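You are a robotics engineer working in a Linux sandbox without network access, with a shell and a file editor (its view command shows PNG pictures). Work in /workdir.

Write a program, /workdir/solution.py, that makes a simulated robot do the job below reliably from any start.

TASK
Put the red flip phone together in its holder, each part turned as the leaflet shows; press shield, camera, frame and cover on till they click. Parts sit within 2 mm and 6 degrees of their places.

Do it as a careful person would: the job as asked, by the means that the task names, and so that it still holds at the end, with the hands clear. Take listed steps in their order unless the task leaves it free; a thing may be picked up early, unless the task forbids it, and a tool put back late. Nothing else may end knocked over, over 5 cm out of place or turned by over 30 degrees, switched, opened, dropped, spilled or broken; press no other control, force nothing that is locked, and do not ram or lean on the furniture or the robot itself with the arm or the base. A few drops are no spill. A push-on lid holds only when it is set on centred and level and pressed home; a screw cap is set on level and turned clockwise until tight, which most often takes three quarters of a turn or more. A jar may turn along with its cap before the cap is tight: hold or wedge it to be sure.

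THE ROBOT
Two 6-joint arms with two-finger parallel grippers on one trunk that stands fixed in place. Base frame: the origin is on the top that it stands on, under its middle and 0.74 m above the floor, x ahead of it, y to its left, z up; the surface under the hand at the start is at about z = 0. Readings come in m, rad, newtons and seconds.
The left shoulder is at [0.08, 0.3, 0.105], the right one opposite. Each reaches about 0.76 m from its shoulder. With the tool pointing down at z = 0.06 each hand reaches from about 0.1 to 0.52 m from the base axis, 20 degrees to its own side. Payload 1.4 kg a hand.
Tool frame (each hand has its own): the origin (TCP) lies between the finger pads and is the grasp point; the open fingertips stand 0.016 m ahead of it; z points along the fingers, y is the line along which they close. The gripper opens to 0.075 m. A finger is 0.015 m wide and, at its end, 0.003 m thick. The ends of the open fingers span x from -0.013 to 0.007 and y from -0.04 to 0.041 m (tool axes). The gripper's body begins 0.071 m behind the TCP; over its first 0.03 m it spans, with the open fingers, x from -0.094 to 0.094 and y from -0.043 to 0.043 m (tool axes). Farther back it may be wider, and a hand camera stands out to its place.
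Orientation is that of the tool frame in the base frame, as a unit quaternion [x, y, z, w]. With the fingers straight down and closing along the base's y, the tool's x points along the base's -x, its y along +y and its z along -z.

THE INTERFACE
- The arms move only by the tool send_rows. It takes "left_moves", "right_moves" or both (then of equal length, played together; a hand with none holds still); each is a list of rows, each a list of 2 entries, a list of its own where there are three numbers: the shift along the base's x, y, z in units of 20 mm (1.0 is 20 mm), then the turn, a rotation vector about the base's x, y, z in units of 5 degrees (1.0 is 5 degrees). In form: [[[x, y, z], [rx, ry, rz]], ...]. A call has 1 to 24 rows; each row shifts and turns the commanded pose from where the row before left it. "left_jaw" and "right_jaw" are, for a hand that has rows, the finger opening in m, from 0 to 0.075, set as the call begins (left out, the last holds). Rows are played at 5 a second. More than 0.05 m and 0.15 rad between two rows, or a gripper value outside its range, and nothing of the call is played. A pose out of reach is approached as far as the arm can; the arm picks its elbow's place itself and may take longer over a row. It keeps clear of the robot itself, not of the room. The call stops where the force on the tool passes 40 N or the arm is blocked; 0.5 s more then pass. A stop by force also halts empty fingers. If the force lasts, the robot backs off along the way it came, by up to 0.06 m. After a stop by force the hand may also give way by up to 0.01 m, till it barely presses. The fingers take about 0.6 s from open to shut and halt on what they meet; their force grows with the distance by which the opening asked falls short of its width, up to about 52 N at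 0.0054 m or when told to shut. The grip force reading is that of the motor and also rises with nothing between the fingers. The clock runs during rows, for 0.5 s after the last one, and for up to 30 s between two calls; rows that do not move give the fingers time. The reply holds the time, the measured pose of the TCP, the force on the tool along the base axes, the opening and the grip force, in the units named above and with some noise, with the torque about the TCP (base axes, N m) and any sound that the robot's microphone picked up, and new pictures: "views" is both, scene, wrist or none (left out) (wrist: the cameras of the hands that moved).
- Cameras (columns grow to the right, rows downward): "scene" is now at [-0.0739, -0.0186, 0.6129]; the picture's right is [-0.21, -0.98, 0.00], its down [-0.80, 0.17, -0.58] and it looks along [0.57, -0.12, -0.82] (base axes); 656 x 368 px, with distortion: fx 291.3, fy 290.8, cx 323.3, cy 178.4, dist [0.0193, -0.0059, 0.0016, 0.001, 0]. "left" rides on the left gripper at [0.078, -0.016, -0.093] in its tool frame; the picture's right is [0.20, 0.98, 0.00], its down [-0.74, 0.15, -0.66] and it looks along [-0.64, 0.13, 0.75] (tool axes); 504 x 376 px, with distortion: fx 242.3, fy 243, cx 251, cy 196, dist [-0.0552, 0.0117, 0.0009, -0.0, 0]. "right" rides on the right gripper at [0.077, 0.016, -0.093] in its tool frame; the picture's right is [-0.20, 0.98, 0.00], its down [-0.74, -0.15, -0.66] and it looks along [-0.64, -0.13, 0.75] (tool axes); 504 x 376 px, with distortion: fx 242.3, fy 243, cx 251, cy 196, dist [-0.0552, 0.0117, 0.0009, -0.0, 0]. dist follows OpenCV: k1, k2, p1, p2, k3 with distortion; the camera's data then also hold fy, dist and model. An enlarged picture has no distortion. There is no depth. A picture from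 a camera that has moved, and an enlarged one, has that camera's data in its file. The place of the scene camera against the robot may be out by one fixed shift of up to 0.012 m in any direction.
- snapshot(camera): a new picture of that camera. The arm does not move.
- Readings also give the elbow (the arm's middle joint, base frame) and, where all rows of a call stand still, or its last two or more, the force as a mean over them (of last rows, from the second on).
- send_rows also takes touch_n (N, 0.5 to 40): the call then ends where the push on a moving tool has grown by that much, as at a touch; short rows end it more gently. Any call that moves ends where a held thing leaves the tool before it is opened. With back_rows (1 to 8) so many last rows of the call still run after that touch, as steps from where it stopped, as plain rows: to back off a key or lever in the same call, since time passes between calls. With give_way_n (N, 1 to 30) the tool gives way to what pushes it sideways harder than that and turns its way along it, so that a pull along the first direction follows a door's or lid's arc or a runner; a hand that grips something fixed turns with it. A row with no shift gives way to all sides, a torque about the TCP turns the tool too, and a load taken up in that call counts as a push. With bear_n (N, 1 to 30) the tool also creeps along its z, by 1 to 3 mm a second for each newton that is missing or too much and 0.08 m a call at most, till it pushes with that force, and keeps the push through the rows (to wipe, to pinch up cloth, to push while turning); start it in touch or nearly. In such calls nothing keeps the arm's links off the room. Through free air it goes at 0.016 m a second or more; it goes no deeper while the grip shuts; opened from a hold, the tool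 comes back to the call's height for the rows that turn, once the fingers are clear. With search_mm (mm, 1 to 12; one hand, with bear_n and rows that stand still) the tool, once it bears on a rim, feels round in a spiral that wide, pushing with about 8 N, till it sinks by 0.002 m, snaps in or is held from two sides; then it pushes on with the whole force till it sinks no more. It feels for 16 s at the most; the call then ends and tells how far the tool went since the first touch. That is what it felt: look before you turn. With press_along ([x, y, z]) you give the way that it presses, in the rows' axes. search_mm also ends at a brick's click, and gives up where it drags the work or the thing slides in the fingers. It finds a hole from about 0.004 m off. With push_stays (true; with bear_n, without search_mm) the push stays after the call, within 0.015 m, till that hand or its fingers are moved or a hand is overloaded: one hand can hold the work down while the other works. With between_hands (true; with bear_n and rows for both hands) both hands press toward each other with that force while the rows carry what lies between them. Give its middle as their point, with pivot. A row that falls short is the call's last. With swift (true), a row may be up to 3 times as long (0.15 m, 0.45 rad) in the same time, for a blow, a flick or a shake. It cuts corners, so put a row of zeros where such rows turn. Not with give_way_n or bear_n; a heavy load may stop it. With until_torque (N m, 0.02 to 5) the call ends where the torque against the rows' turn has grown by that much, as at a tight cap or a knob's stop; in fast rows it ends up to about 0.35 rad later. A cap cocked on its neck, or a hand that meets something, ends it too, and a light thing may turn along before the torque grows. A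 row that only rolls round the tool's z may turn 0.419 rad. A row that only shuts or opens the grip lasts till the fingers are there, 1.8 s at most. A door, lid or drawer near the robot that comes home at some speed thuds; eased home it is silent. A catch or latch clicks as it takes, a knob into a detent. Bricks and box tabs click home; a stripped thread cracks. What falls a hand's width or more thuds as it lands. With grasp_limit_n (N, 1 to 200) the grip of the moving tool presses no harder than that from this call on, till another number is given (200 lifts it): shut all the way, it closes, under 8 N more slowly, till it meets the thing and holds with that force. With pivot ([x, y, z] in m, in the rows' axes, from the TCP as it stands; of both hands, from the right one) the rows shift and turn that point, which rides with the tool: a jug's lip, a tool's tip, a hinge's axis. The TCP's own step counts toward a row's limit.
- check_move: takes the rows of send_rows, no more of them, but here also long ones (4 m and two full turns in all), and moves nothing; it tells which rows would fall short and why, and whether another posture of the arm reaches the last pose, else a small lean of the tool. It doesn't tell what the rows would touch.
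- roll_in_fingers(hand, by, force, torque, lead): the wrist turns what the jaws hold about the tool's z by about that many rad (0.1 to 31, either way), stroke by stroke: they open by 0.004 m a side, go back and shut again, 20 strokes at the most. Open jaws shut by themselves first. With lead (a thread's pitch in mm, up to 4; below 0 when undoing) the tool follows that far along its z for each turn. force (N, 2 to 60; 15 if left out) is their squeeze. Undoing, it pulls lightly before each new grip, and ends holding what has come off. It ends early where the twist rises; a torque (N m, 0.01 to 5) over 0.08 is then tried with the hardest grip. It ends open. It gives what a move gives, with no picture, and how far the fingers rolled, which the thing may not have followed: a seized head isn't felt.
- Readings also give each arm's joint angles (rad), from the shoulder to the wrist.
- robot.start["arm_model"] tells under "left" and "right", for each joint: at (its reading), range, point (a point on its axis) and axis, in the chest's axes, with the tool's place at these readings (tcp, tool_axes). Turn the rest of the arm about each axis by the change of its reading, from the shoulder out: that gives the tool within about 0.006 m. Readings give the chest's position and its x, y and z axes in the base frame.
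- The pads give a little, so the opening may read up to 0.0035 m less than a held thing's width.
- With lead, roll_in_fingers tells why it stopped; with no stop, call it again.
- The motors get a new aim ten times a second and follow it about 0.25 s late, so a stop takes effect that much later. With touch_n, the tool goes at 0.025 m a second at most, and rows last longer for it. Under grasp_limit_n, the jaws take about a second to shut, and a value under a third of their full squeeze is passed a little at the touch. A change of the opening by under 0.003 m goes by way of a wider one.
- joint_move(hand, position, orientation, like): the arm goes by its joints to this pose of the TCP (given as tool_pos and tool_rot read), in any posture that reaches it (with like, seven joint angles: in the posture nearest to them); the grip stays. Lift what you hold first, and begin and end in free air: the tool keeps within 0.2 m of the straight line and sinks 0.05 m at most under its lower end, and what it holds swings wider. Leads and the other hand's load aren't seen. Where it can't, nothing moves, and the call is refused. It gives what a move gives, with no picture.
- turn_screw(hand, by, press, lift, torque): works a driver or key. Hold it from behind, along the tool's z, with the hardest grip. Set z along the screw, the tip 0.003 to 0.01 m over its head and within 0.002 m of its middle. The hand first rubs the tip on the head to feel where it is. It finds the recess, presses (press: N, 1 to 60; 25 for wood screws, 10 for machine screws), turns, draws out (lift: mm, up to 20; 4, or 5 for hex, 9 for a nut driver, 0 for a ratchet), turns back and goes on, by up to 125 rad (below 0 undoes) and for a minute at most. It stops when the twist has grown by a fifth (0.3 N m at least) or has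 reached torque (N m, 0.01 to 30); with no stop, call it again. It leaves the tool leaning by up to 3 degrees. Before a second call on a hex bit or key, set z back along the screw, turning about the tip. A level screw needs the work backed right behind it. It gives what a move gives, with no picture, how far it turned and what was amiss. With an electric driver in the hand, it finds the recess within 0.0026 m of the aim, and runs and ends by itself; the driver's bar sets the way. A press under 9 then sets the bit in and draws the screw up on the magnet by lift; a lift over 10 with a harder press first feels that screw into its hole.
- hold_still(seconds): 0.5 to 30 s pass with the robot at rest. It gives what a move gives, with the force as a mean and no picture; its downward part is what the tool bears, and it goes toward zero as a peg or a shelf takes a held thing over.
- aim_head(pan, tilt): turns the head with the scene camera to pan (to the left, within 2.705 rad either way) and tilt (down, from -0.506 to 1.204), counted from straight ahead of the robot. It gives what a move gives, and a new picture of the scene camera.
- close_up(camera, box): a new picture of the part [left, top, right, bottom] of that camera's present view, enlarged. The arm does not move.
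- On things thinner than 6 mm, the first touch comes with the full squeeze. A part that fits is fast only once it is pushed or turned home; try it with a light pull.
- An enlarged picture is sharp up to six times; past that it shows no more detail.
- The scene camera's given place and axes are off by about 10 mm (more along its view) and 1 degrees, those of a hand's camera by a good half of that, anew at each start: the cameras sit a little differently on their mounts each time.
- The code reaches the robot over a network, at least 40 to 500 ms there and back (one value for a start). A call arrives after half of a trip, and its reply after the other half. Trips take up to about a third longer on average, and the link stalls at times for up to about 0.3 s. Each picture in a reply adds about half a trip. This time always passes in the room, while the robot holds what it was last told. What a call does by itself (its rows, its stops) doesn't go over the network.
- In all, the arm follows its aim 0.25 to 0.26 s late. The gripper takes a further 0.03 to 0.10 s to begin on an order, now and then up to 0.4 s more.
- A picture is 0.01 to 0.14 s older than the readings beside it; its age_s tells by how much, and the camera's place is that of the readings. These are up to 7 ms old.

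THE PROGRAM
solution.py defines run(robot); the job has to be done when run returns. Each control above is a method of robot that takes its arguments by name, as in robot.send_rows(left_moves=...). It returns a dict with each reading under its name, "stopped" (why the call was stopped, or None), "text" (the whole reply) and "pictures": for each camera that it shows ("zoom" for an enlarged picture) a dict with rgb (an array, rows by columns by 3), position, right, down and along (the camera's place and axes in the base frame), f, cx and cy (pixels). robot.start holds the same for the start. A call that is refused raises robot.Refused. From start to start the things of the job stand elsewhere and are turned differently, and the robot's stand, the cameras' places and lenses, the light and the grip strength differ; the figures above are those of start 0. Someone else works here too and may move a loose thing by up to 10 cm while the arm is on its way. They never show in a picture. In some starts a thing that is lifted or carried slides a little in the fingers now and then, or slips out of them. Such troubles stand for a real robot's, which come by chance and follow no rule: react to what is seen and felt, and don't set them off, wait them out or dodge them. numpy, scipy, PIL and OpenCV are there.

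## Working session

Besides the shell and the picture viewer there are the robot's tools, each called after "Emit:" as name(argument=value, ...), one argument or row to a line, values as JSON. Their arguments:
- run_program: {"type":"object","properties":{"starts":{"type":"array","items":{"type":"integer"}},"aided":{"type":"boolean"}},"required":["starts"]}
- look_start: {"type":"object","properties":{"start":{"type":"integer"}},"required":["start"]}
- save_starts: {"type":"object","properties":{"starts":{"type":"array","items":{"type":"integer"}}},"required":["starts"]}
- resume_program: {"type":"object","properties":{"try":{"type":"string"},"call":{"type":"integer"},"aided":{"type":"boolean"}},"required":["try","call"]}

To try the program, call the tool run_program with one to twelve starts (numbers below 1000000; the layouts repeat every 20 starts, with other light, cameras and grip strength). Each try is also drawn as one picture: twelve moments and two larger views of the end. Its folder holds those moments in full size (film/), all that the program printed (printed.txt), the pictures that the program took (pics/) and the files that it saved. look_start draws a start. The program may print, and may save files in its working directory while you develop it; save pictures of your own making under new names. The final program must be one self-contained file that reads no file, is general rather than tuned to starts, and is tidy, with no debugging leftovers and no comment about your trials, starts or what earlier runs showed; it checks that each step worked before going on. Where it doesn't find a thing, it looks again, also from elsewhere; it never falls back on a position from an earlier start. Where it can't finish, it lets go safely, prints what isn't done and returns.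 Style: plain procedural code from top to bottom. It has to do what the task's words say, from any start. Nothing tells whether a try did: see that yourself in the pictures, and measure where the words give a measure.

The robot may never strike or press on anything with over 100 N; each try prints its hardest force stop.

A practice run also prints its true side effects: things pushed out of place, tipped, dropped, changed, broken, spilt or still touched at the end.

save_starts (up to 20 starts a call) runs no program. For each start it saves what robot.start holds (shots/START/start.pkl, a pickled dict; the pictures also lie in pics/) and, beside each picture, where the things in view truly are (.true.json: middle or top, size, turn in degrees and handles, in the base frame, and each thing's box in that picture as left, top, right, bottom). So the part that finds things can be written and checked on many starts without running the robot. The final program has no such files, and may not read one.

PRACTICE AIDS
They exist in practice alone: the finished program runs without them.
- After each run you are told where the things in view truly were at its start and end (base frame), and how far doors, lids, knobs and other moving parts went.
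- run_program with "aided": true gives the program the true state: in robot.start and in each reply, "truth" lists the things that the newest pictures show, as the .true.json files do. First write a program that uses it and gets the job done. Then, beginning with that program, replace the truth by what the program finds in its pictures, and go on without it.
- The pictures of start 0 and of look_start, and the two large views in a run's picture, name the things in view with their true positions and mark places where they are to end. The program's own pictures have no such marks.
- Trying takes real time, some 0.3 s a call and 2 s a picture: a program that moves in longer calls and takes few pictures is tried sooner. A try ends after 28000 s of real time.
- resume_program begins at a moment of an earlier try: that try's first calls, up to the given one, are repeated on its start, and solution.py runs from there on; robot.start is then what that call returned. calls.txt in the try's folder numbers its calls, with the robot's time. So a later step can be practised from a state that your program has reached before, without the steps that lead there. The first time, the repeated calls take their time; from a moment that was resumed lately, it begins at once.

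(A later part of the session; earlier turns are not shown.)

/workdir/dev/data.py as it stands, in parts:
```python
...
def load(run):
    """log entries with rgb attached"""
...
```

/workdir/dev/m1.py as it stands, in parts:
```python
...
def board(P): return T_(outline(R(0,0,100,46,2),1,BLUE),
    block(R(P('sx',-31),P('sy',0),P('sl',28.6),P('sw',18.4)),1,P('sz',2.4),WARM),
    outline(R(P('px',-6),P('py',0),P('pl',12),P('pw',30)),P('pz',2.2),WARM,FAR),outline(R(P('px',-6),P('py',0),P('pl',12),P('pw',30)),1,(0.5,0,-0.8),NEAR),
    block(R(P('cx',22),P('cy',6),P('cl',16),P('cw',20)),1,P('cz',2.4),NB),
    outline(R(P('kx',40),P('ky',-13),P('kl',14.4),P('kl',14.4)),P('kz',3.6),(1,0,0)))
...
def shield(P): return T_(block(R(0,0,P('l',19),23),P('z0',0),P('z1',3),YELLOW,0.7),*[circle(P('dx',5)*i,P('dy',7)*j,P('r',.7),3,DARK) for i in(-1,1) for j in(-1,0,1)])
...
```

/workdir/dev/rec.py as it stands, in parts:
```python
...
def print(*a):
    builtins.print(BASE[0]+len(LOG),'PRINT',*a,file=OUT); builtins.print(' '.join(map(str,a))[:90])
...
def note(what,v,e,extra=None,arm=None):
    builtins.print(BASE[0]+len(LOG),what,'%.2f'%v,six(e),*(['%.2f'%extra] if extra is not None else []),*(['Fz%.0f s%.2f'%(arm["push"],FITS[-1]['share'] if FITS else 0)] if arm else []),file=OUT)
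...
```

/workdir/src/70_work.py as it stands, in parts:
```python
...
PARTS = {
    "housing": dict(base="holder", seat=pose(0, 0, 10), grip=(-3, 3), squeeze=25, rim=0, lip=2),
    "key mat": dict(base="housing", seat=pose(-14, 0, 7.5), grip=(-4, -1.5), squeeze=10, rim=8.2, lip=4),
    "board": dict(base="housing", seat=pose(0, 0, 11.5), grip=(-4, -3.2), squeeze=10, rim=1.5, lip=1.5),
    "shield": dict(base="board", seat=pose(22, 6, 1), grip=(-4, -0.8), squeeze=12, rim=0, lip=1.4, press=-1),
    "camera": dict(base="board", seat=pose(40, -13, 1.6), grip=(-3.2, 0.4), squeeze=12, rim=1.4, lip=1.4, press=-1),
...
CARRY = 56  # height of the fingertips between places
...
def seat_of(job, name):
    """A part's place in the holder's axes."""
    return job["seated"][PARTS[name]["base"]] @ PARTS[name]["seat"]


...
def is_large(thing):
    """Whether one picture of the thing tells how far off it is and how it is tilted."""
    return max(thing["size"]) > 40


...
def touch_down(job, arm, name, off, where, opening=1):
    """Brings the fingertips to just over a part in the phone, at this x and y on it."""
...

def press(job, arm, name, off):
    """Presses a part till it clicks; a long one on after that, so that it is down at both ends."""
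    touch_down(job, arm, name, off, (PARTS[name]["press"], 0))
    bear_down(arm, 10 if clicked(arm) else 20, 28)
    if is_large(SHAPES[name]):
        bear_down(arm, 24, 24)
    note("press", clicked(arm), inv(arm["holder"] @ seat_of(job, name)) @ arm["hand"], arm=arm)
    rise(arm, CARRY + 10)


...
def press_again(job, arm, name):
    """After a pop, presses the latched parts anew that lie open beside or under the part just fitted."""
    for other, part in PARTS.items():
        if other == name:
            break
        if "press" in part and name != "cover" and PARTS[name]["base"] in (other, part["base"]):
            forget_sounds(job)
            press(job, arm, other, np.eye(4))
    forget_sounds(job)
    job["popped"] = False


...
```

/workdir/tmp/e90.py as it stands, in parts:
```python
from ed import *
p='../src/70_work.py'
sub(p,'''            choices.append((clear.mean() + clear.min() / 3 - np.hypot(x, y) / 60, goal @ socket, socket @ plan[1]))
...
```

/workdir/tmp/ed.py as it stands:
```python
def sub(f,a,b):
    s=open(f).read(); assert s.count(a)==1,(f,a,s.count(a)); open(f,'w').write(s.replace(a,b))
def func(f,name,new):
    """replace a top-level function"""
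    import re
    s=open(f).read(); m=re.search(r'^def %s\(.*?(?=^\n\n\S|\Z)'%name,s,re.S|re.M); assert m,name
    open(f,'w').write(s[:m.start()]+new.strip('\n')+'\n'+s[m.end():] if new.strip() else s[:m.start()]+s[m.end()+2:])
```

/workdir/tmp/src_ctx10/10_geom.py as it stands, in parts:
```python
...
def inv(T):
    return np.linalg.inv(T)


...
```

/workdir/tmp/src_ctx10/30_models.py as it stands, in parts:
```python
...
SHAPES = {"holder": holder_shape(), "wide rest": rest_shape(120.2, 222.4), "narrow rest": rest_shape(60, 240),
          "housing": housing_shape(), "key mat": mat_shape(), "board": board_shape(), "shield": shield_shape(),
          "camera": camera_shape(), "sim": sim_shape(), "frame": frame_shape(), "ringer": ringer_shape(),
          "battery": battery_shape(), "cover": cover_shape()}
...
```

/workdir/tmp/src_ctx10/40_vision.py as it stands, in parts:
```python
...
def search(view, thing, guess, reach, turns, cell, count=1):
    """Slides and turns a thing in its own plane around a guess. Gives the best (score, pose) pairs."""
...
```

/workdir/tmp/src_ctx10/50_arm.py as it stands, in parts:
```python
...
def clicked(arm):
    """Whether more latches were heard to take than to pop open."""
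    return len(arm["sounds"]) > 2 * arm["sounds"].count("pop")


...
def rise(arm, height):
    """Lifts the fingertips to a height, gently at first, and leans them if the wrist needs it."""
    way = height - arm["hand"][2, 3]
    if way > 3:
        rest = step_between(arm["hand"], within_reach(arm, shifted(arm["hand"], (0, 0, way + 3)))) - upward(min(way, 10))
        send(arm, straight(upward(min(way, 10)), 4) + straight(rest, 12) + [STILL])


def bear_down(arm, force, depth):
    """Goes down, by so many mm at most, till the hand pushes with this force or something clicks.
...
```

View /workdir/tmp/a.png

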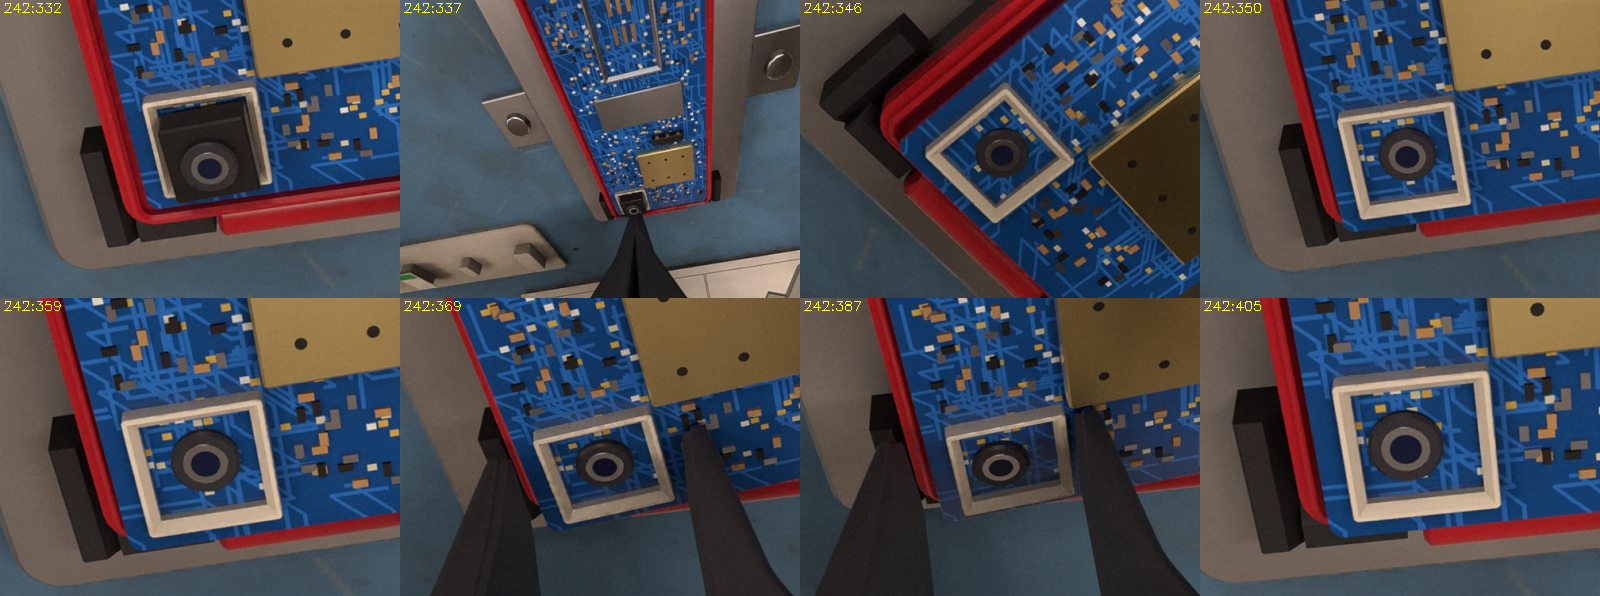

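```bash
cd /workdir; python3 - <<'EOF'
import glob,re,pickle
for f in sorted(glob.glob('runs/0[34]*/out.txt')):
    t=open(f).read()
    m=re.search(r'done shield.*?(done camera|\Z)',t,re.S)
    if not m: continue
    ls=m.group(0).split('\n'); out=[]
    for i,l in enumerate(ls):
        if ' press ' in l and 'PRINT' not in l and '!' not in l:
            prev=[x for x in ls[:i] if ' result ' in x][-1]; nxt=[x for x in ls[i:] if ' result ' in x][:1]
            g=lambda s:re.findall(r'-?\d+\.\d+',s)
            p=g(prev); c=g(l); n=g(nxt[0]) if nxt else ['']*8
            out.append('pre %s %s %s r%s p%s y%s | clk%s %s %s %s %s | z%s y%s'%(*p[1:7],c[0][0],*c[1:4],l.split()[-2],n[3],n[6]))
    if out: print(f[5:17],*out[:2],sep='  ')
EOF
```

```text
034_start60/  pre 0.31 0.09 0.73 r-0.88 p1.17 y0.40 | clk1 -0.96 -0.09 3.21 Fz9 | z0.21 y-1.47
034_start61/  pre -0.29 -0.25 1.34 r-0.49 p0.53 y1.77 | clk1 -1.96 -0.72 4.17 Fz7 | z0.09 y0.56
034_start64/  pre -0.28 -0.23 0.69 r0.04 p0.77 y-0.32 | clk1 -0.76 0.41 3.79 Fz10 | z-0.50 y-0.36
034_start65/  pre 0.11 -0.05 1.44 r-1.25 p1.11 y0.60 | clk1 -1.30 1.37 3.87 Fz10 | z0.26 y-0.03
034_start66/  pre 0.00 -0.32 0.58 r-0.51 p0.84 y-1.95 | clk1 -1.49 1.29 3.68 Fz8 | z-0.64 y-1.79
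034_start68/  pre -0.17 -0.08 -0.03 r-0.64 p0.61 y-1.59 | clk0 -2.70 -1.46 0.20 Fz21 | z0.90 y-0.78  pre -0.67 0.13 -0.07 r0.45 p1.99 y-0.43 | clk0 -2.41 1.25 3.43 Fz20 | z0.24 y-0.66
034_start72/  pre 0.08 -0.24 -0.55 r-0.41 p1.08 y-0.62 | clk1 -1.96 0.30 4.73 Fz-0 | z-0.49 y-0.87  pre -0.00 -0.13 -0.49 r-0.86 p1.00 y-0.87 | clk0 -0.93 -1.19 -2.30 Fz22 | z y
034_start75/  pre -0.03 0.11 1.24 r0.07 p1.33 y-0.18 | clk1 -1.17 -0.68 4.33 Fz6 | z0.20 y-0.31
034_start78/  pre -0.01 0.14 1.06 r0.15 p1.01 y-0.23 | clk1 -1.44 -0.55 4.34 Fz6 | z-0.08 y-0.67
034_start79/  pre -0.21 -0.08 -0.48 r-0.17 p-0.16 y-1.12 | clk1 -1.25 0.13 4.29 Fz11 | z-0.45 y-0.84  pre -0.01 -0.11 -0.45 r-0.43 p0.27 y-0.84 | clk0 -0.92 -0.96 0.26 Fz23 | z y
037_start103  pre -0.04 0.07 -0.03 r-3.22 p0.66 y0.05 | clk0 -2.43 -1.00 -4.02 Fz21 | z-0.22 y0.52
037_start104  pre -0.45 0.12 1.40 r-0.69 p0.95 y0.44 | clk1 -1.31 0.16 4.32 Fz8 | z0.13 y0.30
037_start90/  pre 0.30 0.01 0.77 r-0.25 p0.82 y2.57 | clk1 -1.22 0.33 3.34 Fz11 | z-0.01 y1.74
037_start91/  pre 0.17 0.29 0.69 r0.48 p0.74 y-0.90 | clk1 -0.65 -0.04 3.81 Fz6 | z-0.45 y-0.78
037_start92/  pre 0.17 -0.01 0.66 r-0.61 p1.11 y-2.10 | clk1 -1.61 -0.07 3.88 Fz7 | z-0.44 y-1.44
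037_start93/  pre -0.24 0.22 1.41 r-0.87 p0.90 y0.16 | clk1 -1.48 -0.51 3.66 Fz8 | z0.06 y-0.30
037_start95/  pre -0.14 -0.07 1.05 r2.48 p0.63 y0.21 | clk1 -0.99 0.97 5.13 Fz6 | z0.15 y-0.12
037_start96/  pre -0.08 0.46 1.19 r0.79 p1.17 y-0.82 | clk1 -0.39 1.59 5.17 Fz7 | z0.12 y-1.51
037_start97/  pre -0.73 0.17 1.44 r-0.34 p1.08 y1.67 | clk1 -2.29 -1.21 3.70 Fz8 | z0.04 y0.35
037_start98/  pre -0.31 0.01 0.75 r-0.17 p0.71 y0.09 | clk1 -1.80 -1.00 4.21 Fz5 | z0.07 y-0.07
037_start99/  pre 0.02 -0.62 0.90 r-2.81 p0.82 y-0.57 | clk1 -0.98 0.04 3.47 Fz14 | z0.03 y-0.01
042_start100  pre -0.68 -0.04 1.20 r-0.63 p1.02 y-1.76 | clk1 -1.55 0.34 5.53 Fz4 | z-0.02 y-0.65
042_start101  pre -0.16 0.28 1.33 r-0.67 p1.14 y1.07 | clk1 -0.99 -0.43 3.35 Fz8 | z0.14 y-2.10
042_start102  pre -0.01 -0.10 1.25 r-1.05 p1.59 y-0.96 | clk1 -1.60 0.98 3.72 Fz10 | z0.14 y-0.67
042_start106  pre -0.62 -0.27 1.28 r-0.61 p1.15 y-0.82 | clk1 -1.31 -0.61 4.24 Fz7 | z-0.05 y-1.19
042_start108  pre -0.55 -0.12 1.37 r-0.32 p1.59 y-0.19 | clk1 -1.39 -1.09 4.41 Fz6 | z0.18 y-0.93
042_start109  pre -0.14 -0.55 1.27 r-1.44 p0.62 y0.04 | clk1 -1.76 -1.24 3.77 Fz12 | z0.09 y0.09
042_start114  pre 0.31 0.10 0.74 r-0.17 p0.62 y-0.89 | clk1 -1.04 0.90 4.36 Fz6 | z-0.41 y-1.09
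042_start115  pre -0.31 0.15 2.11 r-1.13 p1.06 y0.77 | clk1 -1.10 -0.67 4.03 Fz2 | z1.03 y3.82  pre 0.07 0.26 1.03 r0.92 p1.11 y3.82 | clk1 -1.49 0.66 3.55 Fz10 | z0.08 y-1.89
042_start118  pre -0.12 -0.12 0.75 r-0.03 p0.83 y-0.58 | clk1 -0.98 -0.95 3.92 Fz5 | z-0.51 y-0.28
042_start123  pre -0.22 -0.33 1.41 r-1.04 p1.35 y-0.49 | clk1 -2.18 -1.06 4.38 Fz8 | z0.27 y-0.55
043_start200  pre 0.06 -0.03 1.10 r-0.68 p1.51 y0.16 | clk1 -1.62 -0.50 3.99 Fz6 | z-0.10 y0.27
043_start204  pre -0.04 -0.11 1.17 r-1.18 p1.04 y-0.23 | clk1 -2.30 0.52 4.74 Fz4 | z0.12 y0.05
043_start205  pre -0.15 0.03 0.88 r-0.88 p0.83 y-0.23 | clk1 -1.64 1.34 4.12 Fz10 | z-0.08 y0.14
043_start207  pre -0.87 -0.49 1.98 r-0.80 p3.10 y1.68 | clk1 -1.93 -0.22 4.18 Fz5 | z-0.07 y0.34
043_start211  pre 0.31 0.18 0.67 r-0.08 p0.58 y0.34 | clk1 -1.27 -0.04 5.24 Fz4 | z-0.52 y0.33
044_start212  pre -0.14 -0.30 1.31 r-0.77 p1.41 y-0.06 | clk1 -1.88 -0.27 2.98 Fz8 | z0.13 y-0.26
044_start213  pre -0.02 -0.03 1.45 r-0.88 p1.05 y0.33 | clk1 -1.47 -1.22 4.13 Fz6 | z0.21 y0.42
044_start214  pre 0.15 0.37 1.16 r0.41 p1.52 y-2.44 | clk1 -1.29 1.15 4.37 Fz5 | z-0.03 y-2.23
044_start216  pre -0.15 -0.12 1.29 r-0.31 p1.36 y-0.09 | clk1 -1.27 -0.20 4.71 Fz3 | z0.13 y-0.75
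044_start217  pre -0.24 -0.35 1.57 r-1.34 p0.89 y0.20 | clk1 -2.69 0.32 3.03 Fz8 | z0.17 y-1.23
044_start219  pre -0.28 -0.45 1.15 r-1.26 p0.80 y-1.10 | clk1 -1.52 -0.36 4.89 Fz6 | z0.11 y-0.06
044_start225  pre -0.34 -0.63 1.01 r-2.04 p1.32 y-0.88 | clk1 -1.60 0.93 4.32 Fz10 | z-0.14 y-0.22
044_start228  pre -0.14 0.10 0.99 r2.45 p1.17 y0.40 | clk1 -1.52 -0.07 5.27 Fz2 | z-0.23 y-0.08
044_start229  pre 0.05 0.01 1.19 r-1.59 p1.14 y-1.13 | clk1 -1.82 0.61 3.89 Fz12 | z0.11 y-0.25
047_start240  pre -0.02 0.11 1.15 r1.42 p1.28 y0.69 | clk1 -0.67 -0.36 4.47 Fz8 | z-0.04 y0.23
047_start241  pre -0.16 -0.50 1.19 r-0.63 p1.19 y0.39 | clk1 -1.07 -1.43 4.65 Fz4 | z0.11 y0.91
047_start242  pre -0.02 0.10 1.13 r-0.40 p0.98 y2.02 | clk0 -1.58 -0.18 2.57 Fz22 | z-1.30 y-1.59
047_start243  pre -0.50 0.10 1.15 r-1.46 p0.92 y0.34 | clk1 -1.80 0.03 4.02 Fz8 | z0.07 y-0.05
047_start244  pre -0.13 0.32 0.93 r-0.75 p1.29 y0.22 | clk1 -1.43 -0.38 3.76 Fz4 | z-0.17 y-0.51
047_start245  pre -0.16 0.21 1.21 r-1.03 p0.97 y-3.28 | clk1 -1.23 0.49 4.35 Fz7 | z-0.12 y-3.99
047_start246  pre 0.03 -0.10 1.16 r-0.49 p1.54 y0.74 | clk1 -1.93 0.30 2.96 Fz6 | z1.20 y-0.53  pre -1.21 0.03 1.20 r0.05 p1.75 y-0.53 | clk1 -3.16 -0.14 2.59 Fz11 | z0.26 y-0.74
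047_start247  pre -0.16 0.08 1.38 r-1.69 p1.36 y0.47 | clk1 -1.23 -0.50 3.87 Fz9 | z0.25 y-0.07
047_start249  pre -0.31 -0.51 1.52 r-1.30 p0.71 y-0.33 | clk1 -0.80 -0.11 3.99 Fz10 | z0.26 y0.05
047_start250  pre -0.48 -0.39 1.40 r-0.81 p1.23 y-0.60 | clk1 -1.58 0.78 4.36 Fz8 | z0.15 y-1.73
047_start251  pre -0.09 -0.08 1.21 r-1.60 p1.45 y0.40 | clk1 -1.64 0.37 3.80 Fz5 | z-0.02 y0.49
```

```bash
cd /workdir; python3 - <<'EOF'
import glob,re,pickle
res=[]
for f in sorted(glob.glob('runs/0[34]*/out.txt')):
    t=open(f).read()
    m=re.search(r'done board.*?(done shield|\Z)',t,re.S)
    if not m: continue
    ls=m.group(0).split('\n'); out=[]
    for i,l in enumerate(ls):
        if ' press ' in l and 'PRINT' not in l and '!' not in l:
            prev=[x for x in ls[:i] if ' result ' in x][-1]; nxt=[x for x in ls[i:] if ' result ' in x][:1]
            g=lambda s:re.findall(r'-?\d+\.\d+',s)
            p=g(prev); c=g(l); n=g(nxt[0]) if nxt else ['']*8
            out.append('%s>c%s,%s>%s'%(p[3],c[0][0],l.split()[-2],n[3]))
    if out: res.append('+'.join(out))
print('  '.join(res))
L=pickle.load(open('/workdir/runs/047_start242/log.pkl','rb'))
for i in (338,339,340,342): print(L[i]['text'][:60].replace('\n','|'),'...',[l for l in L[i]['text'].split('\n') if not l.startswith(('left_','right_','chest','head','clock','pictures'))], L[i]['right_wrist_torque'])
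EOF
ls runs/047_start242/film | head -20; grep -n "^34[0-6] \|^33[7-9] " runs/047_start242/calls.txt | cut -c1-80
```

```text
0.96>c1,Fz5>-0.19  1.37>c1,Fz14>0.17  0.42>c0,Fz20>0.20  1.13>c1,Fz5>-0.09  0.94>c1,Fz2>-0.14  1.22>c1,Fz3>0.04  1.32>c1,Fz6>0.10  1.47>c1,Fz11>0.19  -0.20>c1,Fz9>-0.15  1.31>c1,Fz2>0.03  1.41>c1,Fz3>0.20  1.24>c1,Fz4>0.10  1.44>c1,Fz4>0.13  1.50>c1,Fz-1>0.17  1.23>c1,Fz9>0.46  1.29>c1,Fz6>0.09  0.17>c0,Fz21>0.09  1.19>c1,Fz6>0.12  1.38>c1,Fz8>-0.03  1.13>c1,Fz3>-0.06  1.76>c1,Fz11>0.05  -0.02>c1,Fz25>-0.07  1.72>c1,Fz1>0.42  0.08>c1,Fz25>0.07+-2.26>c1,Fz25>0.22+0.22>c0,Fz25>0.09  0.27>c0,Fz21>0.10  1.31>c1,Fz7>0.10  1.46>c1,Fz1>0.29  -0.20>c1,Fz24>-0.51+-0.03>c1,Fz25>0.47  1.24>c1,Fz2>0.09  -0.03>c1,Fz25>0.22+1.24>c1,Fz25>-0.27  1.44>c1,Fz5>0.20  1.14>c1,Fz8>0.01  0.35>c1,Fz25>-0.06+1.16>c1,Fz25>-0.07  1.43>c1,Fz5>0.13  1.06>c1,Fz7>0.01+1.16>c1,Fz10>0.13  1.08>c1,Fz6>-0.15  1.02>c1,Fz1>-0.17  0.81>c1,Fz8>0.02  1.32>c1,Fz4>-0.01  1.34>c1,Fz7>0.12  1.38>c1,Fz5>0.33  2.76>c1,Fz9>0.17  1.11>c1,Fz10>-0.02  0.99>c1,Fz5>-0.20
clock: 485.2|left_tool_pos: [0.2727, 0.3619, 0.1312]|left_to ... ["right joints allow a turn about the tool's z of: [1.222, -2.967]"] [-0.04, 0.05, -0.03]
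clock: 486.6|left_tool_pos: [0.2727, 0.3619, 0.1312]|left_to ... ["right joints allow a turn about the tool's z of: [1.222, -2.967]"] [-0.15, 0.01, -0.07]
clock: 487.6|left_tool_pos: [0.2727, 0.3619, 0.1312]|left_to ... ["right joints allow a turn about the tool's z of: [1.222, -2.967]"] [-0.15, 0.07, -0.04]
clock: 490.5|left_tool_pos: [0.2727, 0.3619, 0.1312]|left_to ... ["right joints allow a turn about the tool's z of: [1.222, -2.967]"] [0.09, -0.01, 0.0]
00_0s.png
01_126s.png
02_415s.png
03_724s.png
04_863s.png
05_1006s.png
06_1156s.png
07_1227s.png
08_1292s.png
09_1364s.png
10_1447s.png
11_1508s.png
337:337 482.1 s close_up
338:338 483.8 s send_rows
339:339 485.2 s send_rows
340:340 486.6 s send_rows
341:341 487.6 s send_rows
342:342 488.5 s send_rows
343:343 490.5 s send_rows
344:344 493.7 s send_rows
345:345 493.7 s close_up
346:346 494.2 s close_up
```

```bash
cd /workdir/tmp; cat > e91.py <<'EOF'
from ed import *
p='../src/70_work.py'
func(p,'press','''def press(job, arm, name, off, tries):
    """Presses a part till it clicks: a small one gently at first, a long one on till it is down at both ends."""
    touch_down(job, arm, name, off, (PARTS[name]["press"], 0))
    force = 20 if is_large(SHAPES[name]) else min(13 + 2 * tries, 20)
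    bear_down(arm, 10 if clicked(arm) else force, 28)
    if is_large(SHAPES[name]):
        bear_down(arm, 24, 24)
    note("press", clicked(arm), inv(arm["holder"] @ seat_of(job, name)) @ arm["hand"], arm=arm)
    rise(arm, CARRY + 10)
''')
sub(p,'            press(job, arm, name, off)\n','            press(job, arm, name, off, tries)\n')
sub(p,'press(job, arm, other, np.eye(4))','press(job, arm, other, np.eye(4), 1)')
EOF
python3 e91.py; cd ..; for s in 240 245 248; do echo == $s; sed -n '/done shield/,/done camera/p' runs/047_start$s/out.txt | grep -v "   !\|touch" | cut -c1-100 | awk '/ set /{n++; if(n>1) next} / raw /{m++; if(m>2) next} {print}'; done
```

```text
== 240
317 == done shield wall 736 cpu 60 sim 433.8
320 on rest 1.00 [0.19 0.00 -0.00 | -0.00 -0.00 -0.04] 1.00
320 on rest 1.00 [0.28 0.01 -0.00 | -0.00 -0.00 -0.06] 1.00
320 grasp right 0.00 [-3.20 0.00 0.40 | 0.00 -14.00 0.00]
321 pick 14.00 [2.12 -9.91 -29.34 | -1.12 -0.43 1.83] Fz-1 s1.00
323 pick 14.00 [0.56 -0.03 -2.65 | -0.52 0.02 0.57] Fz2 s0.97
323 pick 1.30 [0.56 -0.03 -15.35 | -0.52 0.02 0.57] Fz2 s0.97
325 pick 1.30 [-0.22 -1.00 -0.29 | -0.25 -0.06 0.29] Fz1 s0.94
326 shut 10.50 [-3.80 0.78 0.69 | 0.10 -13.83 -0.20] -0.90 Fz-0 s0.94
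328 raw 1.00 [-4.20 0.36 -0.61 | 3.65 -13.43 -0.87] 10.20
330 raw 1.00 [-4.21 0.33 -0.60 | 3.69 -13.44 -0.87] 10.20
331 set 2.33 [-0.93 0.17 34.44 | -0.12 0.46 0.18] 0.95 Fz-3 s0.77
370 result 0.86 [-0.31 0.38 1.30 | 0.10 1.09 -7.93] 1.19
373 alone 0.91 [409.57 14.60 34.35 | -3.88 6.01 -88.34]
374 closer 0.80 [408.98 13.66 35.87 | -2.59 9.47 -85.31]
374 grasp left 0.00 [-3.20 0.00 0.40 | 0.00 -13.57 0.00]
375 pick 14.00 [-3.11 -0.50 -8.29 | 3.81 -1.76 12.11] Fz-3 s0.80
377 pick 14.00 [-2.68 -4.43 3.54 | -0.28 -1.09 1.32] Fz1 s0.78
379 pick 14.00 [-1.20 -0.93 2.09 | -1.62 0.15 -1.52] Fz1 s0.72
379 pick 2.00 [-1.20 -0.93 -9.91 | -0.99 0.92 -1.51] Fz1 s0.72
381 pick 2.00 [-1.58 0.20 -1.77 | -3.22 0.59 -3.52] Fz-0 s0.83
383 pick 2.00 [-0.50 -0.38 -0.73 | -1.49 -0.53 0.06] Fz-2 s0.82
391 bias 9.35 [0.00 0.00 0.00 | 0.00 0.00 0.00] Fz1 s0.88
393 pick 1.30 [-1.50 -1.36 -3.22 | -2.51 -3.02 0.22] Fz-1 s0.87
395 pick 1.30 [-0.19 0.49 -0.41 | -0.51 0.59 -1.68] Fz2 s0.85
396 shut 7.10 [-1.99 -1.61 2.16 | 0.34 -14.36 1.86] 0.41 Fz0 s0.85
396 PRINT camera: the fingers have not shut on the camera
405 result 0.90 [-0.17 0.51 1.08 | 2.44 0.72 -7.00] 1.23
408 alone 0.88 [414.92 13.74 26.51 | 3.02 0.44 -6.43]
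409 closer 0.93 [414.16 13.47 27.02 | 2.23 1.32 -5.80]
409 grasp left 1.00 [-3.20 0.00 -0.80 | 0.00 -7.43 0.00]
410 pick 14.00 [0.61 -0.61 -16.58 | 2.65 -0.69 -1.07] Fz2 s0.93
412 pick 14.00 [0.51 -2.66 4.98 | -2.17 0.74 0.35] Fz1 s0.88
414 pick 14.00 [-0.05 -2.10 3.37 | -2.37 0.79 -0.98] Fz2 s0.91
414 pick 2.00 [-0.05 -2.10 -8.63 | -2.37 0.79 -0.98] Fz2 s0.91
416 pick 2.00 [2.33 0.07 -4.10 | 1.77 -1.06 0.43] Fz1 s0.88
418 pick 2.00 [1.09 0.02 -4.74 | 1.63 -0.82 0.63] Fz0 s0.88
420 pick 2.00 [3.52 0.22 -0.54 | 0.93 -1.24 0.40] Fz-0 s0.87
426 bias 6.40 [-0.02 -0.00 0.02 | 0.00 0.00 0.00] Fz7 s0.86
428 pick 0.10 [2.46 0.15 -2.97 | 1.43 -1.28 -0.01] Fz0 s0.85
430 pick 0.10 [0.81 -0.56 -2.54 | 0.83 -0.55 -0.18] Fz6 s0.86
432 pick 0.10 [0.00 -0.55 -2.71 | 0.37 -0.39 -0.09] Fz8 s0.87
438 shut 10.20 [-4.03 -1.85 2.30 | -1.45 -6.78 0.33] -0.61 Fz2 s0.87
467 result 0.90 [-0.02 0.11 1.15 | 1.42 1.28 0.69] 0.18
476 press 1.00 [-0.67 -0.36 4.47 | -0.17 -15.29 0.01] Fz8 s0.78
483 result 1.00 [-0.20 0.03 -0.04 | 0.76 0.23 0.23] 0.22
483 == done camera wall 1079 cpu 77 sim 663.8
== 245
240 == done shield wall 603 cpu 52 sim 356.0
242 on rest 1.00 [0.05 0.01 0.00 | 0.00 -0.00 -0.03] 1.00
242 on rest 1.00 [0.28 -0.11 0.00 | 0.00 0.00 0.06] 1.00
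242 grasp right 0.00 [-3.20 0.00 0.40 | 0.00 -6.00 0.00]
243 pick 14.00 [-13.65 -29.14 -30.04 | -1.50 -1.67 4.84] Fz-2 s1.00
245 pick 14.00 [-1.67 0.52 -3.54 | -0.92 -0.39 0.14] Fz3 s0.99
245 pick 1.30 [-1.67 0.52 -16.24 | -0.92 -0.39 0.14] Fz3 s0.99
247 pick 1.30 [-1.54 0.08 -0.07 | -0.57 -0.21 -0.14] Fz2 s0.94
248 shut 10.30 [-1.96 -0.59 -1.33 | 0.47 -5.93 0.22] -2.70 Fz0 s0.94
250 raw 1.00 [-3.28 0.29 -3.24 | 1.42 -5.13 -1.06] 10.30
252 raw 1.00 [-3.28 0.28 -3.21 | 1.45 -5.19 -1.06] 10.30
253 set 4.74 [-0.07 0.98 37.08 | -0.42 0.60 1.02] 1.08 Fz-2 s0.88
274 result 0.88 [-0.08 0.18 1.09 | -1.17 0.98 -3.66] 0.55
276 alone 0.85 [356.96 -28.34 35.70 | 3.28 3.87 3.41]
277 closer 0.83 [356.27 -27.92 37.11 | 2.71 5.22 2.19]
277 grasp right 0.00 [-3.20 0.00 0.40 | 0.00 -9.17 0.00]
278 pick 14.00 [-6.03 0.25 -4.99 | 2.09 -0.11 3.29] Fz-1 s0.83
280 pick 14.00 [-1.10 0.98 -2.70 | 1.18 -0.17 1.20] Fz1 s0.84
280 pick 2.00 [-1.10 0.98 -14.70 | 1.18 -0.17 1.20] Fz1 s0.84
282 pick 2.00 [0.49 0.88 -4.01 | 0.76 -1.56 0.68] Fz1 s0.85
284 pick 2.00 [1.22 0.44 -1.19 | 0.75 -1.19 -0.02] Fz1 s0.87
293 bias 9.85 [0.00 0.00 0.00 | 0.00 0.00 0.00] Fz0 s0.85
295 pick 1.30 [1.29 0.16 -3.03 | 0.98 -1.54 -0.13] Fz1 s0.87
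297 pick 1.30 [0.58 0.16 -1.96 | 1.13 -0.71 -0.17] Fz2 s0.88
299 pick 1.30 [-0.01 -0.39 -0.97 | 0.44 -0.41 0.05] Fz2 s0.89
301 pick 1.30 [0.17 0.03 -1.41 | -0.02 -0.37 0.10] Fz3 s0.87
303 pick 1.30 [0.42 -0.12 -0.87 | 0.08 -0.29 0.16] Fz2 s0.90
304 shut 6.50 [-3.35 -0.28 -0.62 | -0.19 -9.00 -0.18] -2.80 Fz-2 s0.90
304 PRINT camera: the fingers have not shut on the camera
313 result 0.89 [-0.16 0.21 1.21 | -1.03 0.97 -3.28] 0.54
320 press 1.00 [-1.23 0.49 4.35 | 0.40 -14.89 -0.27] Fz7 s0.80
327 result 0.94 [-0.23 -0.19 -0.12 | -1.20 1.16 -3.99] 0.62
327 == done camera wall 772 cpu 61 sim 486.7
== 248
271 == done shield wall 853 cpu 54 sim 505.2
273 on rest 1.00 [0.09 -0.03 -0.00 | -0.00 0.00 0.13] 1.00
273 on rest 1.00 [0.18 -0.19 -0.00 | -0.00 0.00 0.18] 1.00
273 grasp right 0.00 [-3.20 0.00 0.40 | 0.00 -18.00 0.00]
274 pick 14.00 [-13.71 7.59 -26.61 | -2.53 -2.20 -0.74] Fz-1 s1.00
276 pick 14.00 [-0.13 2.59 -0.37 | -0.06 -0.71 0.44] Fz-0 s0.97
276 pick 1.30 [-0.13 2.59 -13.07 | -0.06 -0.71 0.44] Fz-0 s0.97
278 pick 1.30 [-1.37 0.80 -2.02 | -0.43 -0.09 0.85] Fz3 s0.97
280 pick 1.30 [-1.24 -0.05 -1.33 | -0.37 -0.02 0.59] Fz2 s0.96
282 pick 1.30 [-0.25 0.47 -0.14 | -0.05 -0.21 0.32] Fz3 s0.97
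283 shut 10.50 [-3.21 -0.90 -0.35 | -0.28 -17.94 -0.19] -1.79 Fz-0 s0.97
285 raw 1.00 [-5.17 -0.26 -1.05 | -10.45 -16.54 2.42] 10.50
287 raw 1.00 [-5.16 -0.28 -1.10 | -10.57 -16.58 2.44] 10.50
288 set 3.48 [0.05 -0.40 30.05 | 5.75 -5.05 -0.16] 0.47 Fz1 s0.82
320 result 0.92 [-3.04 -0.36 1.76 | -0.85 6.12 0.29] 3.11
324 alone 1.00 [413.13 65.52 25.11 | 0.12 5.69 -4.27]
325 closer 1.00 [412.45 65.71 26.18 | 1.17 5.52 -3.77]
325 grasp left 0.00 [-3.20 0.00 0.40 | 0.00 -11.55 0.00]
326 pick 14.00 [-0.25 -7.01 -17.50 | 1.72 0.04 -2.11] Fz2 s1.00
328 pick 14.00 [2.03 -3.42 -0.37 | 0.85 0.05 0.32] Fz1 s0.99
330 pick 14.00 [1.96 -0.80 -1.06 | 1.36 -0.23 0.54] Fz2 s0.99
330 pick 2.00 [1.96 -0.80 -13.06 | 1.36 -0.23 0.54] Fz2 s0.99
332 pick 2.00 [0.70 -0.60 0.19 | 1.21 -0.22 1.53] Fz1 s0.96
336 bias 3.60 [0.36 0.08 -0.45 | 0.00 0.00 0.00] Fz8 s0.96
338 pick 1.30 [1.73 -1.12 0.83 | 1.53 -0.38 1.89] Fz1 s0.95
340 pick 1.30 [0.13 0.26 -0.96 | -0.70 0.41 -1.15] Fz1 s0.91
342 pick 1.30 [-0.46 0.25 -0.88 | -0.63 0.25 -0.75] Fz3 s0.93
344 pick 1.30 [0.40 -0.74 1.07 | -0.83 -0.15 -0.89] Fz0 s0.92
346 pick 1.30 [0.44 -0.51 1.43 | -0.77 0.08 -0.69] Fz4 s0.91
348 pick 1.30 [-0.15 -0.00 -0.02 | -0.24 -0.01 -0.32] Fz1 s0.92
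349 shut 10.10 [-2.32 -2.46 0.98 | -0.21 -11.65 0.18] -0.50 Fz-1 s0.92
371 result 0.87 [0.07 0.24 1.13 | 0.42 1.35 -6.82] 0.93
373 alone 0.92 [407.78 62.35 35.70 | -4.89 8.15 -9.20]
374 closer 0.77 [407.03 62.38 37.08 | -4.90 8.26 -10.22]
382 rest 0.85 [290.16 262.76 0.00 | 0.00 0.00 -34.00]
382 rest 0.77 [425.10 -142.08 0.00 | 0.00 0.00 -20.00]
382 lead 0.72 [448.50 62.40 6.00 | 0.00 0.00 -3.00]
384 alone 0.97 [417.82 67.77 23.98 | 5.22 0.43 -9.90]
385 closer 0.91 [417.76 67.92 23.80 | 5.78 1.32 -10.58]
385 grasp left 0.00 [-3.20 0.00 0.40 | 0.00 -7.84 0.00]
386 pick 14.00 [-29.98 8.45 -17.99 | 6.76 1.25 -6.78] Fz2 s0.91
388 pick 14.00 [-3.85 -5.16 5.04 | -0.83 1.02 4.01] Fz1 s0.88
390 pick 14.00 [0.75 -0.30 -4.35 | -0.01 0.21 0.53] Fz1 s0.80
390 pick 2.00 [0.75 -0.30 -16.35 | -0.01 0.21 0.53] Fz1 s0.80
392 pick 2.00 [-3.21 -1.03 3.25 | -3.42 1.80 -2.47] Fz1 s0.82
394 pick 2.00 [-0.85 -0.87 5.40 | -2.22 0.56 -1.06] Fz1 s0.89
396 pick 2.00 [0.05 -0.89 -0.27 | -2.07 0.58 -1.32] Fz1 s0.91
405 bias 10.03 [0.00 0.00 0.00 | 0.00 0.00 0.00] Fz5 s0.94
407 pick 1.30 [0.33 -1.26 -0.99 | -2.34 0.24 -1.67] Fz0 s0.93
409 pick 1.30 [-0.57 -0.15 -1.56 | -0.93 0.45 -1.49] Fz0 s0.90
411 pick 1.30 [-0.00 0.09 -1.94 | -0.31 0.38 -0.85] Fz2 s0.91
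413 pick 1.30 [0.82 -0.48 -0.18 | 0.09 -0.00 -0.20] Fz1 s0.92
414 shut 5.90 [-4.08 -0.43 1.63 | -0.07 -7.97 0.09] 0.20 Fz0 s0.92
414 PRINT camera: the fingers have not shut on the camera
423 result 0.88 [0.08 0.28 1.12 | 0.76 1.34 -6.63] 0.95
425 alone 0.91 [415.03 63.10 26.02 | 2.94 0.72 -11.57]
426 closer 0.97 [414.07 63.22 27.38 | 3.07 1.87 -11.06]
426 grasp left 1.00 [-3.20 0.00 -0.80 | 0.00 -8.15 0.00]
427 pick 14.00 [-0.45 -2.48 -11.68 | 2.77 -1.25 -1.10] Fz0 s0.97
429 pick 14.00 [-0.98 -2.50 -0.12 | 1.12 0.41 2.59] Fz-0 s0.91
429 pick 2.00 [-0.98 -2.50 -12.12 | 1.12 0.41 2.59] Fz-0 s0.91
431 pick 2.00 [1.44 -0.84 -5.85 | 0.60 -0.71 1.13] Fz0 s0.82
433 pick 2.00 [-1.57 -1.54 3.38 | -1.25 0.08 0.25] Fz3 s0.85
435 pick 2.00 [-1.05 -1.78 4.60 | -2.95 0.70 -0.75] Fz3 s0.87
437 pick 2.00 [-1.78 -0.17 -1.40 | -1.69 0.85 -2.44] Fz2 s0.90
446 bias 10.10 [0.00 0.00 -0.00 | 0.00 0.00 0.00] Fz8 s0.95
448 pick 0.10 [-1.78 -0.31 -0.85 | -2.62 0.81 -2.09] Fz1 s0.93
450 pick 0.10 [-0.98 0.36 -1.20 | -0.49 0.29 -1.15] Fz2 s0.93
452 pick 0.10 [-0.51 0.53 -2.25 | 0.02 0.20 -0.77] Fz2 s0.90
454 pick 0.10 [-0.20 -0.31 -0.75 | 0.05 0.05 -0.58] Fz1 s0.93
455 shut 9.80 [-3.36 -0.13 -0.47 | -0.01 -8.34 0.58] -1.30 Fz1 s0.93
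474 result 0.91 [-0.31 -0.02 0.24 | 0.30 0.60 0.42] 0.35
474 == done camera wall 1338 cpu 84 sim 880.1
```

```bash
cd /workdir; python3 - <<'EOF'
import glob,re,pickle
g=lambda s:[float(x) for x in re.findall(r'-?\d+\.\d+',s)]
rows=[]
for f in sorted(glob.glob('runs/03[47]*/out.txt')+glob.glob('runs/04*/out.txt')):
    t=open(f).read()
    m=re.search(r'done shield.*?(done camera)',t,re.S)
    if not m: continue
    ls=[l for l in m.group(0).split('\n') if '   !' not in l]
    for i,l in enumerate(ls[:-1]):
        if (' set ' in l or ' pushed ' in l) and ' result ' in ls[i+1]:
            raw=[x for x in ls[:i] if ' raw ' in x][-1]
            s=g(l); r=g(ls[i+1]); w=g(raw)
            rows.append((abs(r[6]),'%s %s low%.1f [%5.2f %5.2f %4.2f|%5.1f %5.1f %5.1f] %-5s grip[%5.1f %4.1f %4.1f|%5.1f %5.1f %4.1f] -> [%5.2f %5.2f %5.2f| y %5.1f]'%(f[5:17],l.split()[1][0],*s[:7],l.split()[-2],*w[1:7],*r[1:4],r[6])))
for r in sorted(rows)[::-1][:34]: print(r[1])
print(len(rows))
EOF
```

```text
047_start240 s low2.3 [-0.19  0.30 2.06|  0.1   0.1  -0.1] Fz7   grip[ -4.2  0.3 -0.6|  3.2 -13.7 -0.8] -> [-0.31  0.38  1.30| y  -7.9]
047_start248 s low2.6 [-0.12 -0.21 2.76| -0.1  -0.4  -0.1] Fz3   grip[ -4.1 -0.1 -1.1|  1.3 -10.8  0.1] -> [ 0.07  0.24  1.13| y  -6.8]
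042_start105 s low2.2 [ 0.37 -0.18 1.75| -0.1  -0.2   0.2] Fz5   grip[ -2.0  0.1 -0.7|  1.3  -4.4 -0.6] -> [-0.21  0.33  0.75| y   6.0]
047_start245 s low4.7 [-0.28 -0.15 4.05|  0.0   0.3  -0.2] Fz7   grip[ -3.3  0.3 -3.2|  1.4  -5.4 -1.1] -> [-0.08  0.18  1.09| y  -3.7]
044_start228 s low3.0 [-0.12 -0.29 2.79|  0.0   0.4   0.0] Fz3   grip[ -4.2  0.1 -1.4| -1.6 -15.8 -0.3] -> [-3.03 -1.04 -0.22| y  -3.2]
037_start90/ s low2.4 [ 0.15  0.21 2.22| -0.1   0.1   0.0] Fz2   grip[ -4.5  0.1 -0.8| -2.7  -4.0 -0.3] -> [ 0.30  0.01  0.77| y   2.6]
044_start214 s low0.5 [ 1.08 -0.44 0.29|  1.2  -1.8   0.9] Fz5   grip[ -4.7  0.1  1.0| -1.9 -12.9 -2.0] -> [ 0.15  0.37  1.16| y  -2.4]
037_start92/ s low0.4 [ 0.59 -0.10 0.10| -0.3  -0.6  -0.1] Fz3   grip[ -2.8  0.2  1.1|  0.6 -13.0 -1.6] -> [ 0.17 -0.01  0.66| y  -2.1]
034_start66/ s low0.0 [ 1.02 -0.21 -0.06|  0.2  -0.0  -0.2] Fz4   grip[ -4.1  0.2  1.9| -3.0 -15.2 -2.1] -> [ 0.00 -0.32  0.58| y  -1.9]
034_start61/ s low1.9 [ 0.58  0.07 1.86| -0.5   0.2   0.5] Fz2   grip[ -3.4 -0.2 -0.3| -2.1 -10.8  1.1] -> [-0.29 -0.25  1.34| y   1.8]
042_start100 s low2.3 [-0.07 -0.40 2.39| -0.1   0.5   0.1] Fz2   grip[ -1.6 -0.1 -0.7| -2.0 -13.6  0.7] -> [-0.68 -0.04  1.20| y  -1.8]
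043_start207 s low1.3 [ 0.37 -0.32 0.89|  0.0   0.3   0.5] Fz5   grip[ -4.3  0.1  0.1| -0.2 -10.5  0.0] -> [-0.87 -0.49  1.98| y   1.7]
037_start97/ s low0.1 [ 1.09 -0.25 -0.08| -0.0  -0.1  -0.1] Fz5   grip[ -4.3  0.1  1.6| -2.8 -17.0  1.2] -> [-0.73  0.17  1.44| y   1.7]
034_start68/ s low0.0 [ 0.91 -0.23 -0.71|  1.4  -1.4  -0.1] Fz6   grip[ -3.5  0.0  2.2| -3.7 -15.0 -0.4] -> [-0.17 -0.08 -0.03| y  -1.6]
037_start95/ s low0.7 [-1.04 -0.93 0.10|  0.5  -0.8  -0.2] Fz4   grip[ -5.8  0.2  1.2| -5.0 -16.9  1.6] -> [-4.64 -0.08  1.55| y  -1.4]
037_start94/ s low0.0 [ 1.39 -0.12 -1.05| -0.1   0.1   0.1] Fz3   grip[ -4.1  0.2  3.2| -0.4 -21.5 -0.6] -> [-0.11  0.01 -0.15| y  -1.1]
034_start67/ s low0.0 [-0.73 -0.68 0.35|  0.1   0.7  -0.1] Fz2   grip[ -3.8  0.3  1.5|  0.5 -11.5 -1.5] -> [-2.06 -0.70  1.08| y  -1.1]
044_start229 s low3.2 [-0.13 -0.24 2.98|  0.0   0.1  -0.1] Fz3   grip[ -3.7  0.1 -1.8|  0.2  -4.0 -0.4] -> [ 0.05  0.01  1.19| y  -1.1]
034_start79/ s low0.0 [ 0.51 -0.34 -0.96|  0.1   0.8  -0.5] Fz3   grip[ -4.7  0.1  1.9|  1.1  -4.2 -0.2] -> [-0.21 -0.08 -0.48| y  -1.1]
044_start219 s low1.6 [ 0.34 -0.10 1.37| -0.4   0.2  -0.1] Fz4   grip[ -3.0 -0.0 -0.0| -2.7  -5.3 -0.4] -> [-0.28 -0.45  1.15| y  -1.1]
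042_start101 s low3.2 [ 0.23  0.18 2.70| -0.0  -0.1  -0.1] Fz7   grip[ -3.6  0.3 -1.6|  1.2 -11.5 -1.1] -> [-0.16  0.28  1.33| y   1.1]
042_start102 s low3.2 [-0.26 -0.31 2.68| -0.0   0.5  -0.3] Fz5   grip[ -3.5  0.1 -1.8| -0.2  -3.4 -0.7] -> [-0.01 -0.10  1.25| y  -1.0]
037_start91/ s low1.0 [ 0.13 -0.18 0.43| -0.1   0.3  -0.1] Fz5   grip[ -3.6  0.2  0.5|  1.3  -4.2 -0.9] -> [ 0.17  0.29  0.69| y  -0.9]
042_start114 s low1.8 [-0.24  0.10 2.57|  0.1   0.2   0.0] Fz1   grip[ -4.3  0.1 -0.3|  1.1 -19.8  0.0] -> [ 0.31  0.10  0.74| y  -0.9]
044_start225 s low2.7 [ 0.04  0.07 2.18| -0.2   0.1  -0.2] Fz7   grip[ -2.3  0.1 -1.2|  0.9  -4.5 -0.8] -> [-0.34 -0.63  1.01| y  -0.9]
042_start106 s low3.5 [-0.34  0.07 3.22|  0.0   0.2  -0.0] Fz6   grip[ -3.1 -0.1 -1.9| -2.1 -17.2 -0.0] -> [-0.62 -0.27  1.28| y  -0.8]
037_start96/ s low0.0 [ 0.80 -0.46 -0.01| -0.1  -0.2   0.1] Fz5   grip[ -5.7  0.2  2.2| -4.3 -13.2 -1.4] -> [-0.08  0.46  1.19| y  -0.8]
042_start115 s low2.6 [-0.41  0.14 3.23|  0.3  -0.0   0.6] Fz8   grip[ -2.3 -0.1 -0.9| -3.3 -19.4  1.0] -> [-0.31  0.15  2.11| y   0.8]
043_start203 s low0.0 [ 0.62  0.06 -0.70|  0.1   0.4  -0.2] Fz5   grip[ -5.5  0.1  2.3| -1.1  -3.7 -0.8] -> [-0.01 -0.09 -0.42| y  -0.8]
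034_start71/ s low0.4 [-0.78  0.29 0.63|  0.2   1.0  -0.4] Fz2   grip[ -0.8 -0.1  1.1| -0.8 -12.0 -1.9] -> [-0.24 -0.23 -0.46| y  -0.8]
047_start246 s low2.1 [ 0.26 -0.22 1.81| -0.1  -0.1  -0.1] Fz6   grip[ -2.3  0.2 -0.7| -0.1 -17.8  0.1] -> [ 0.03 -0.10  1.16| y   0.7]
042_start105 s low0.0 [ 0.67 -0.03 -1.21|  0.4   1.1   0.1] Fz4   grip[ -7.7  0.2  2.4| -0.3  -2.7 -1.2] -> [-0.09 -0.12 -0.28| y  -0.7]
047_start240 s low0.6 [ 1.06  0.19 0.11|  0.2   0.1   0.5] Fz6   grip[ -1.8 -0.1  1.0|  2.5  -7.3  0.3] -> [-0.02  0.11  1.15| y   0.7]
044_start214 s low3.2 [-0.45 -0.32 2.89|  0.6  -0.7   0.0] Fz6   grip[ -3.8 -0.1 -1.6| -2.0 -15.4  0.5] -> [-2.59 -1.21  1.64| y  -0.7]
69
```

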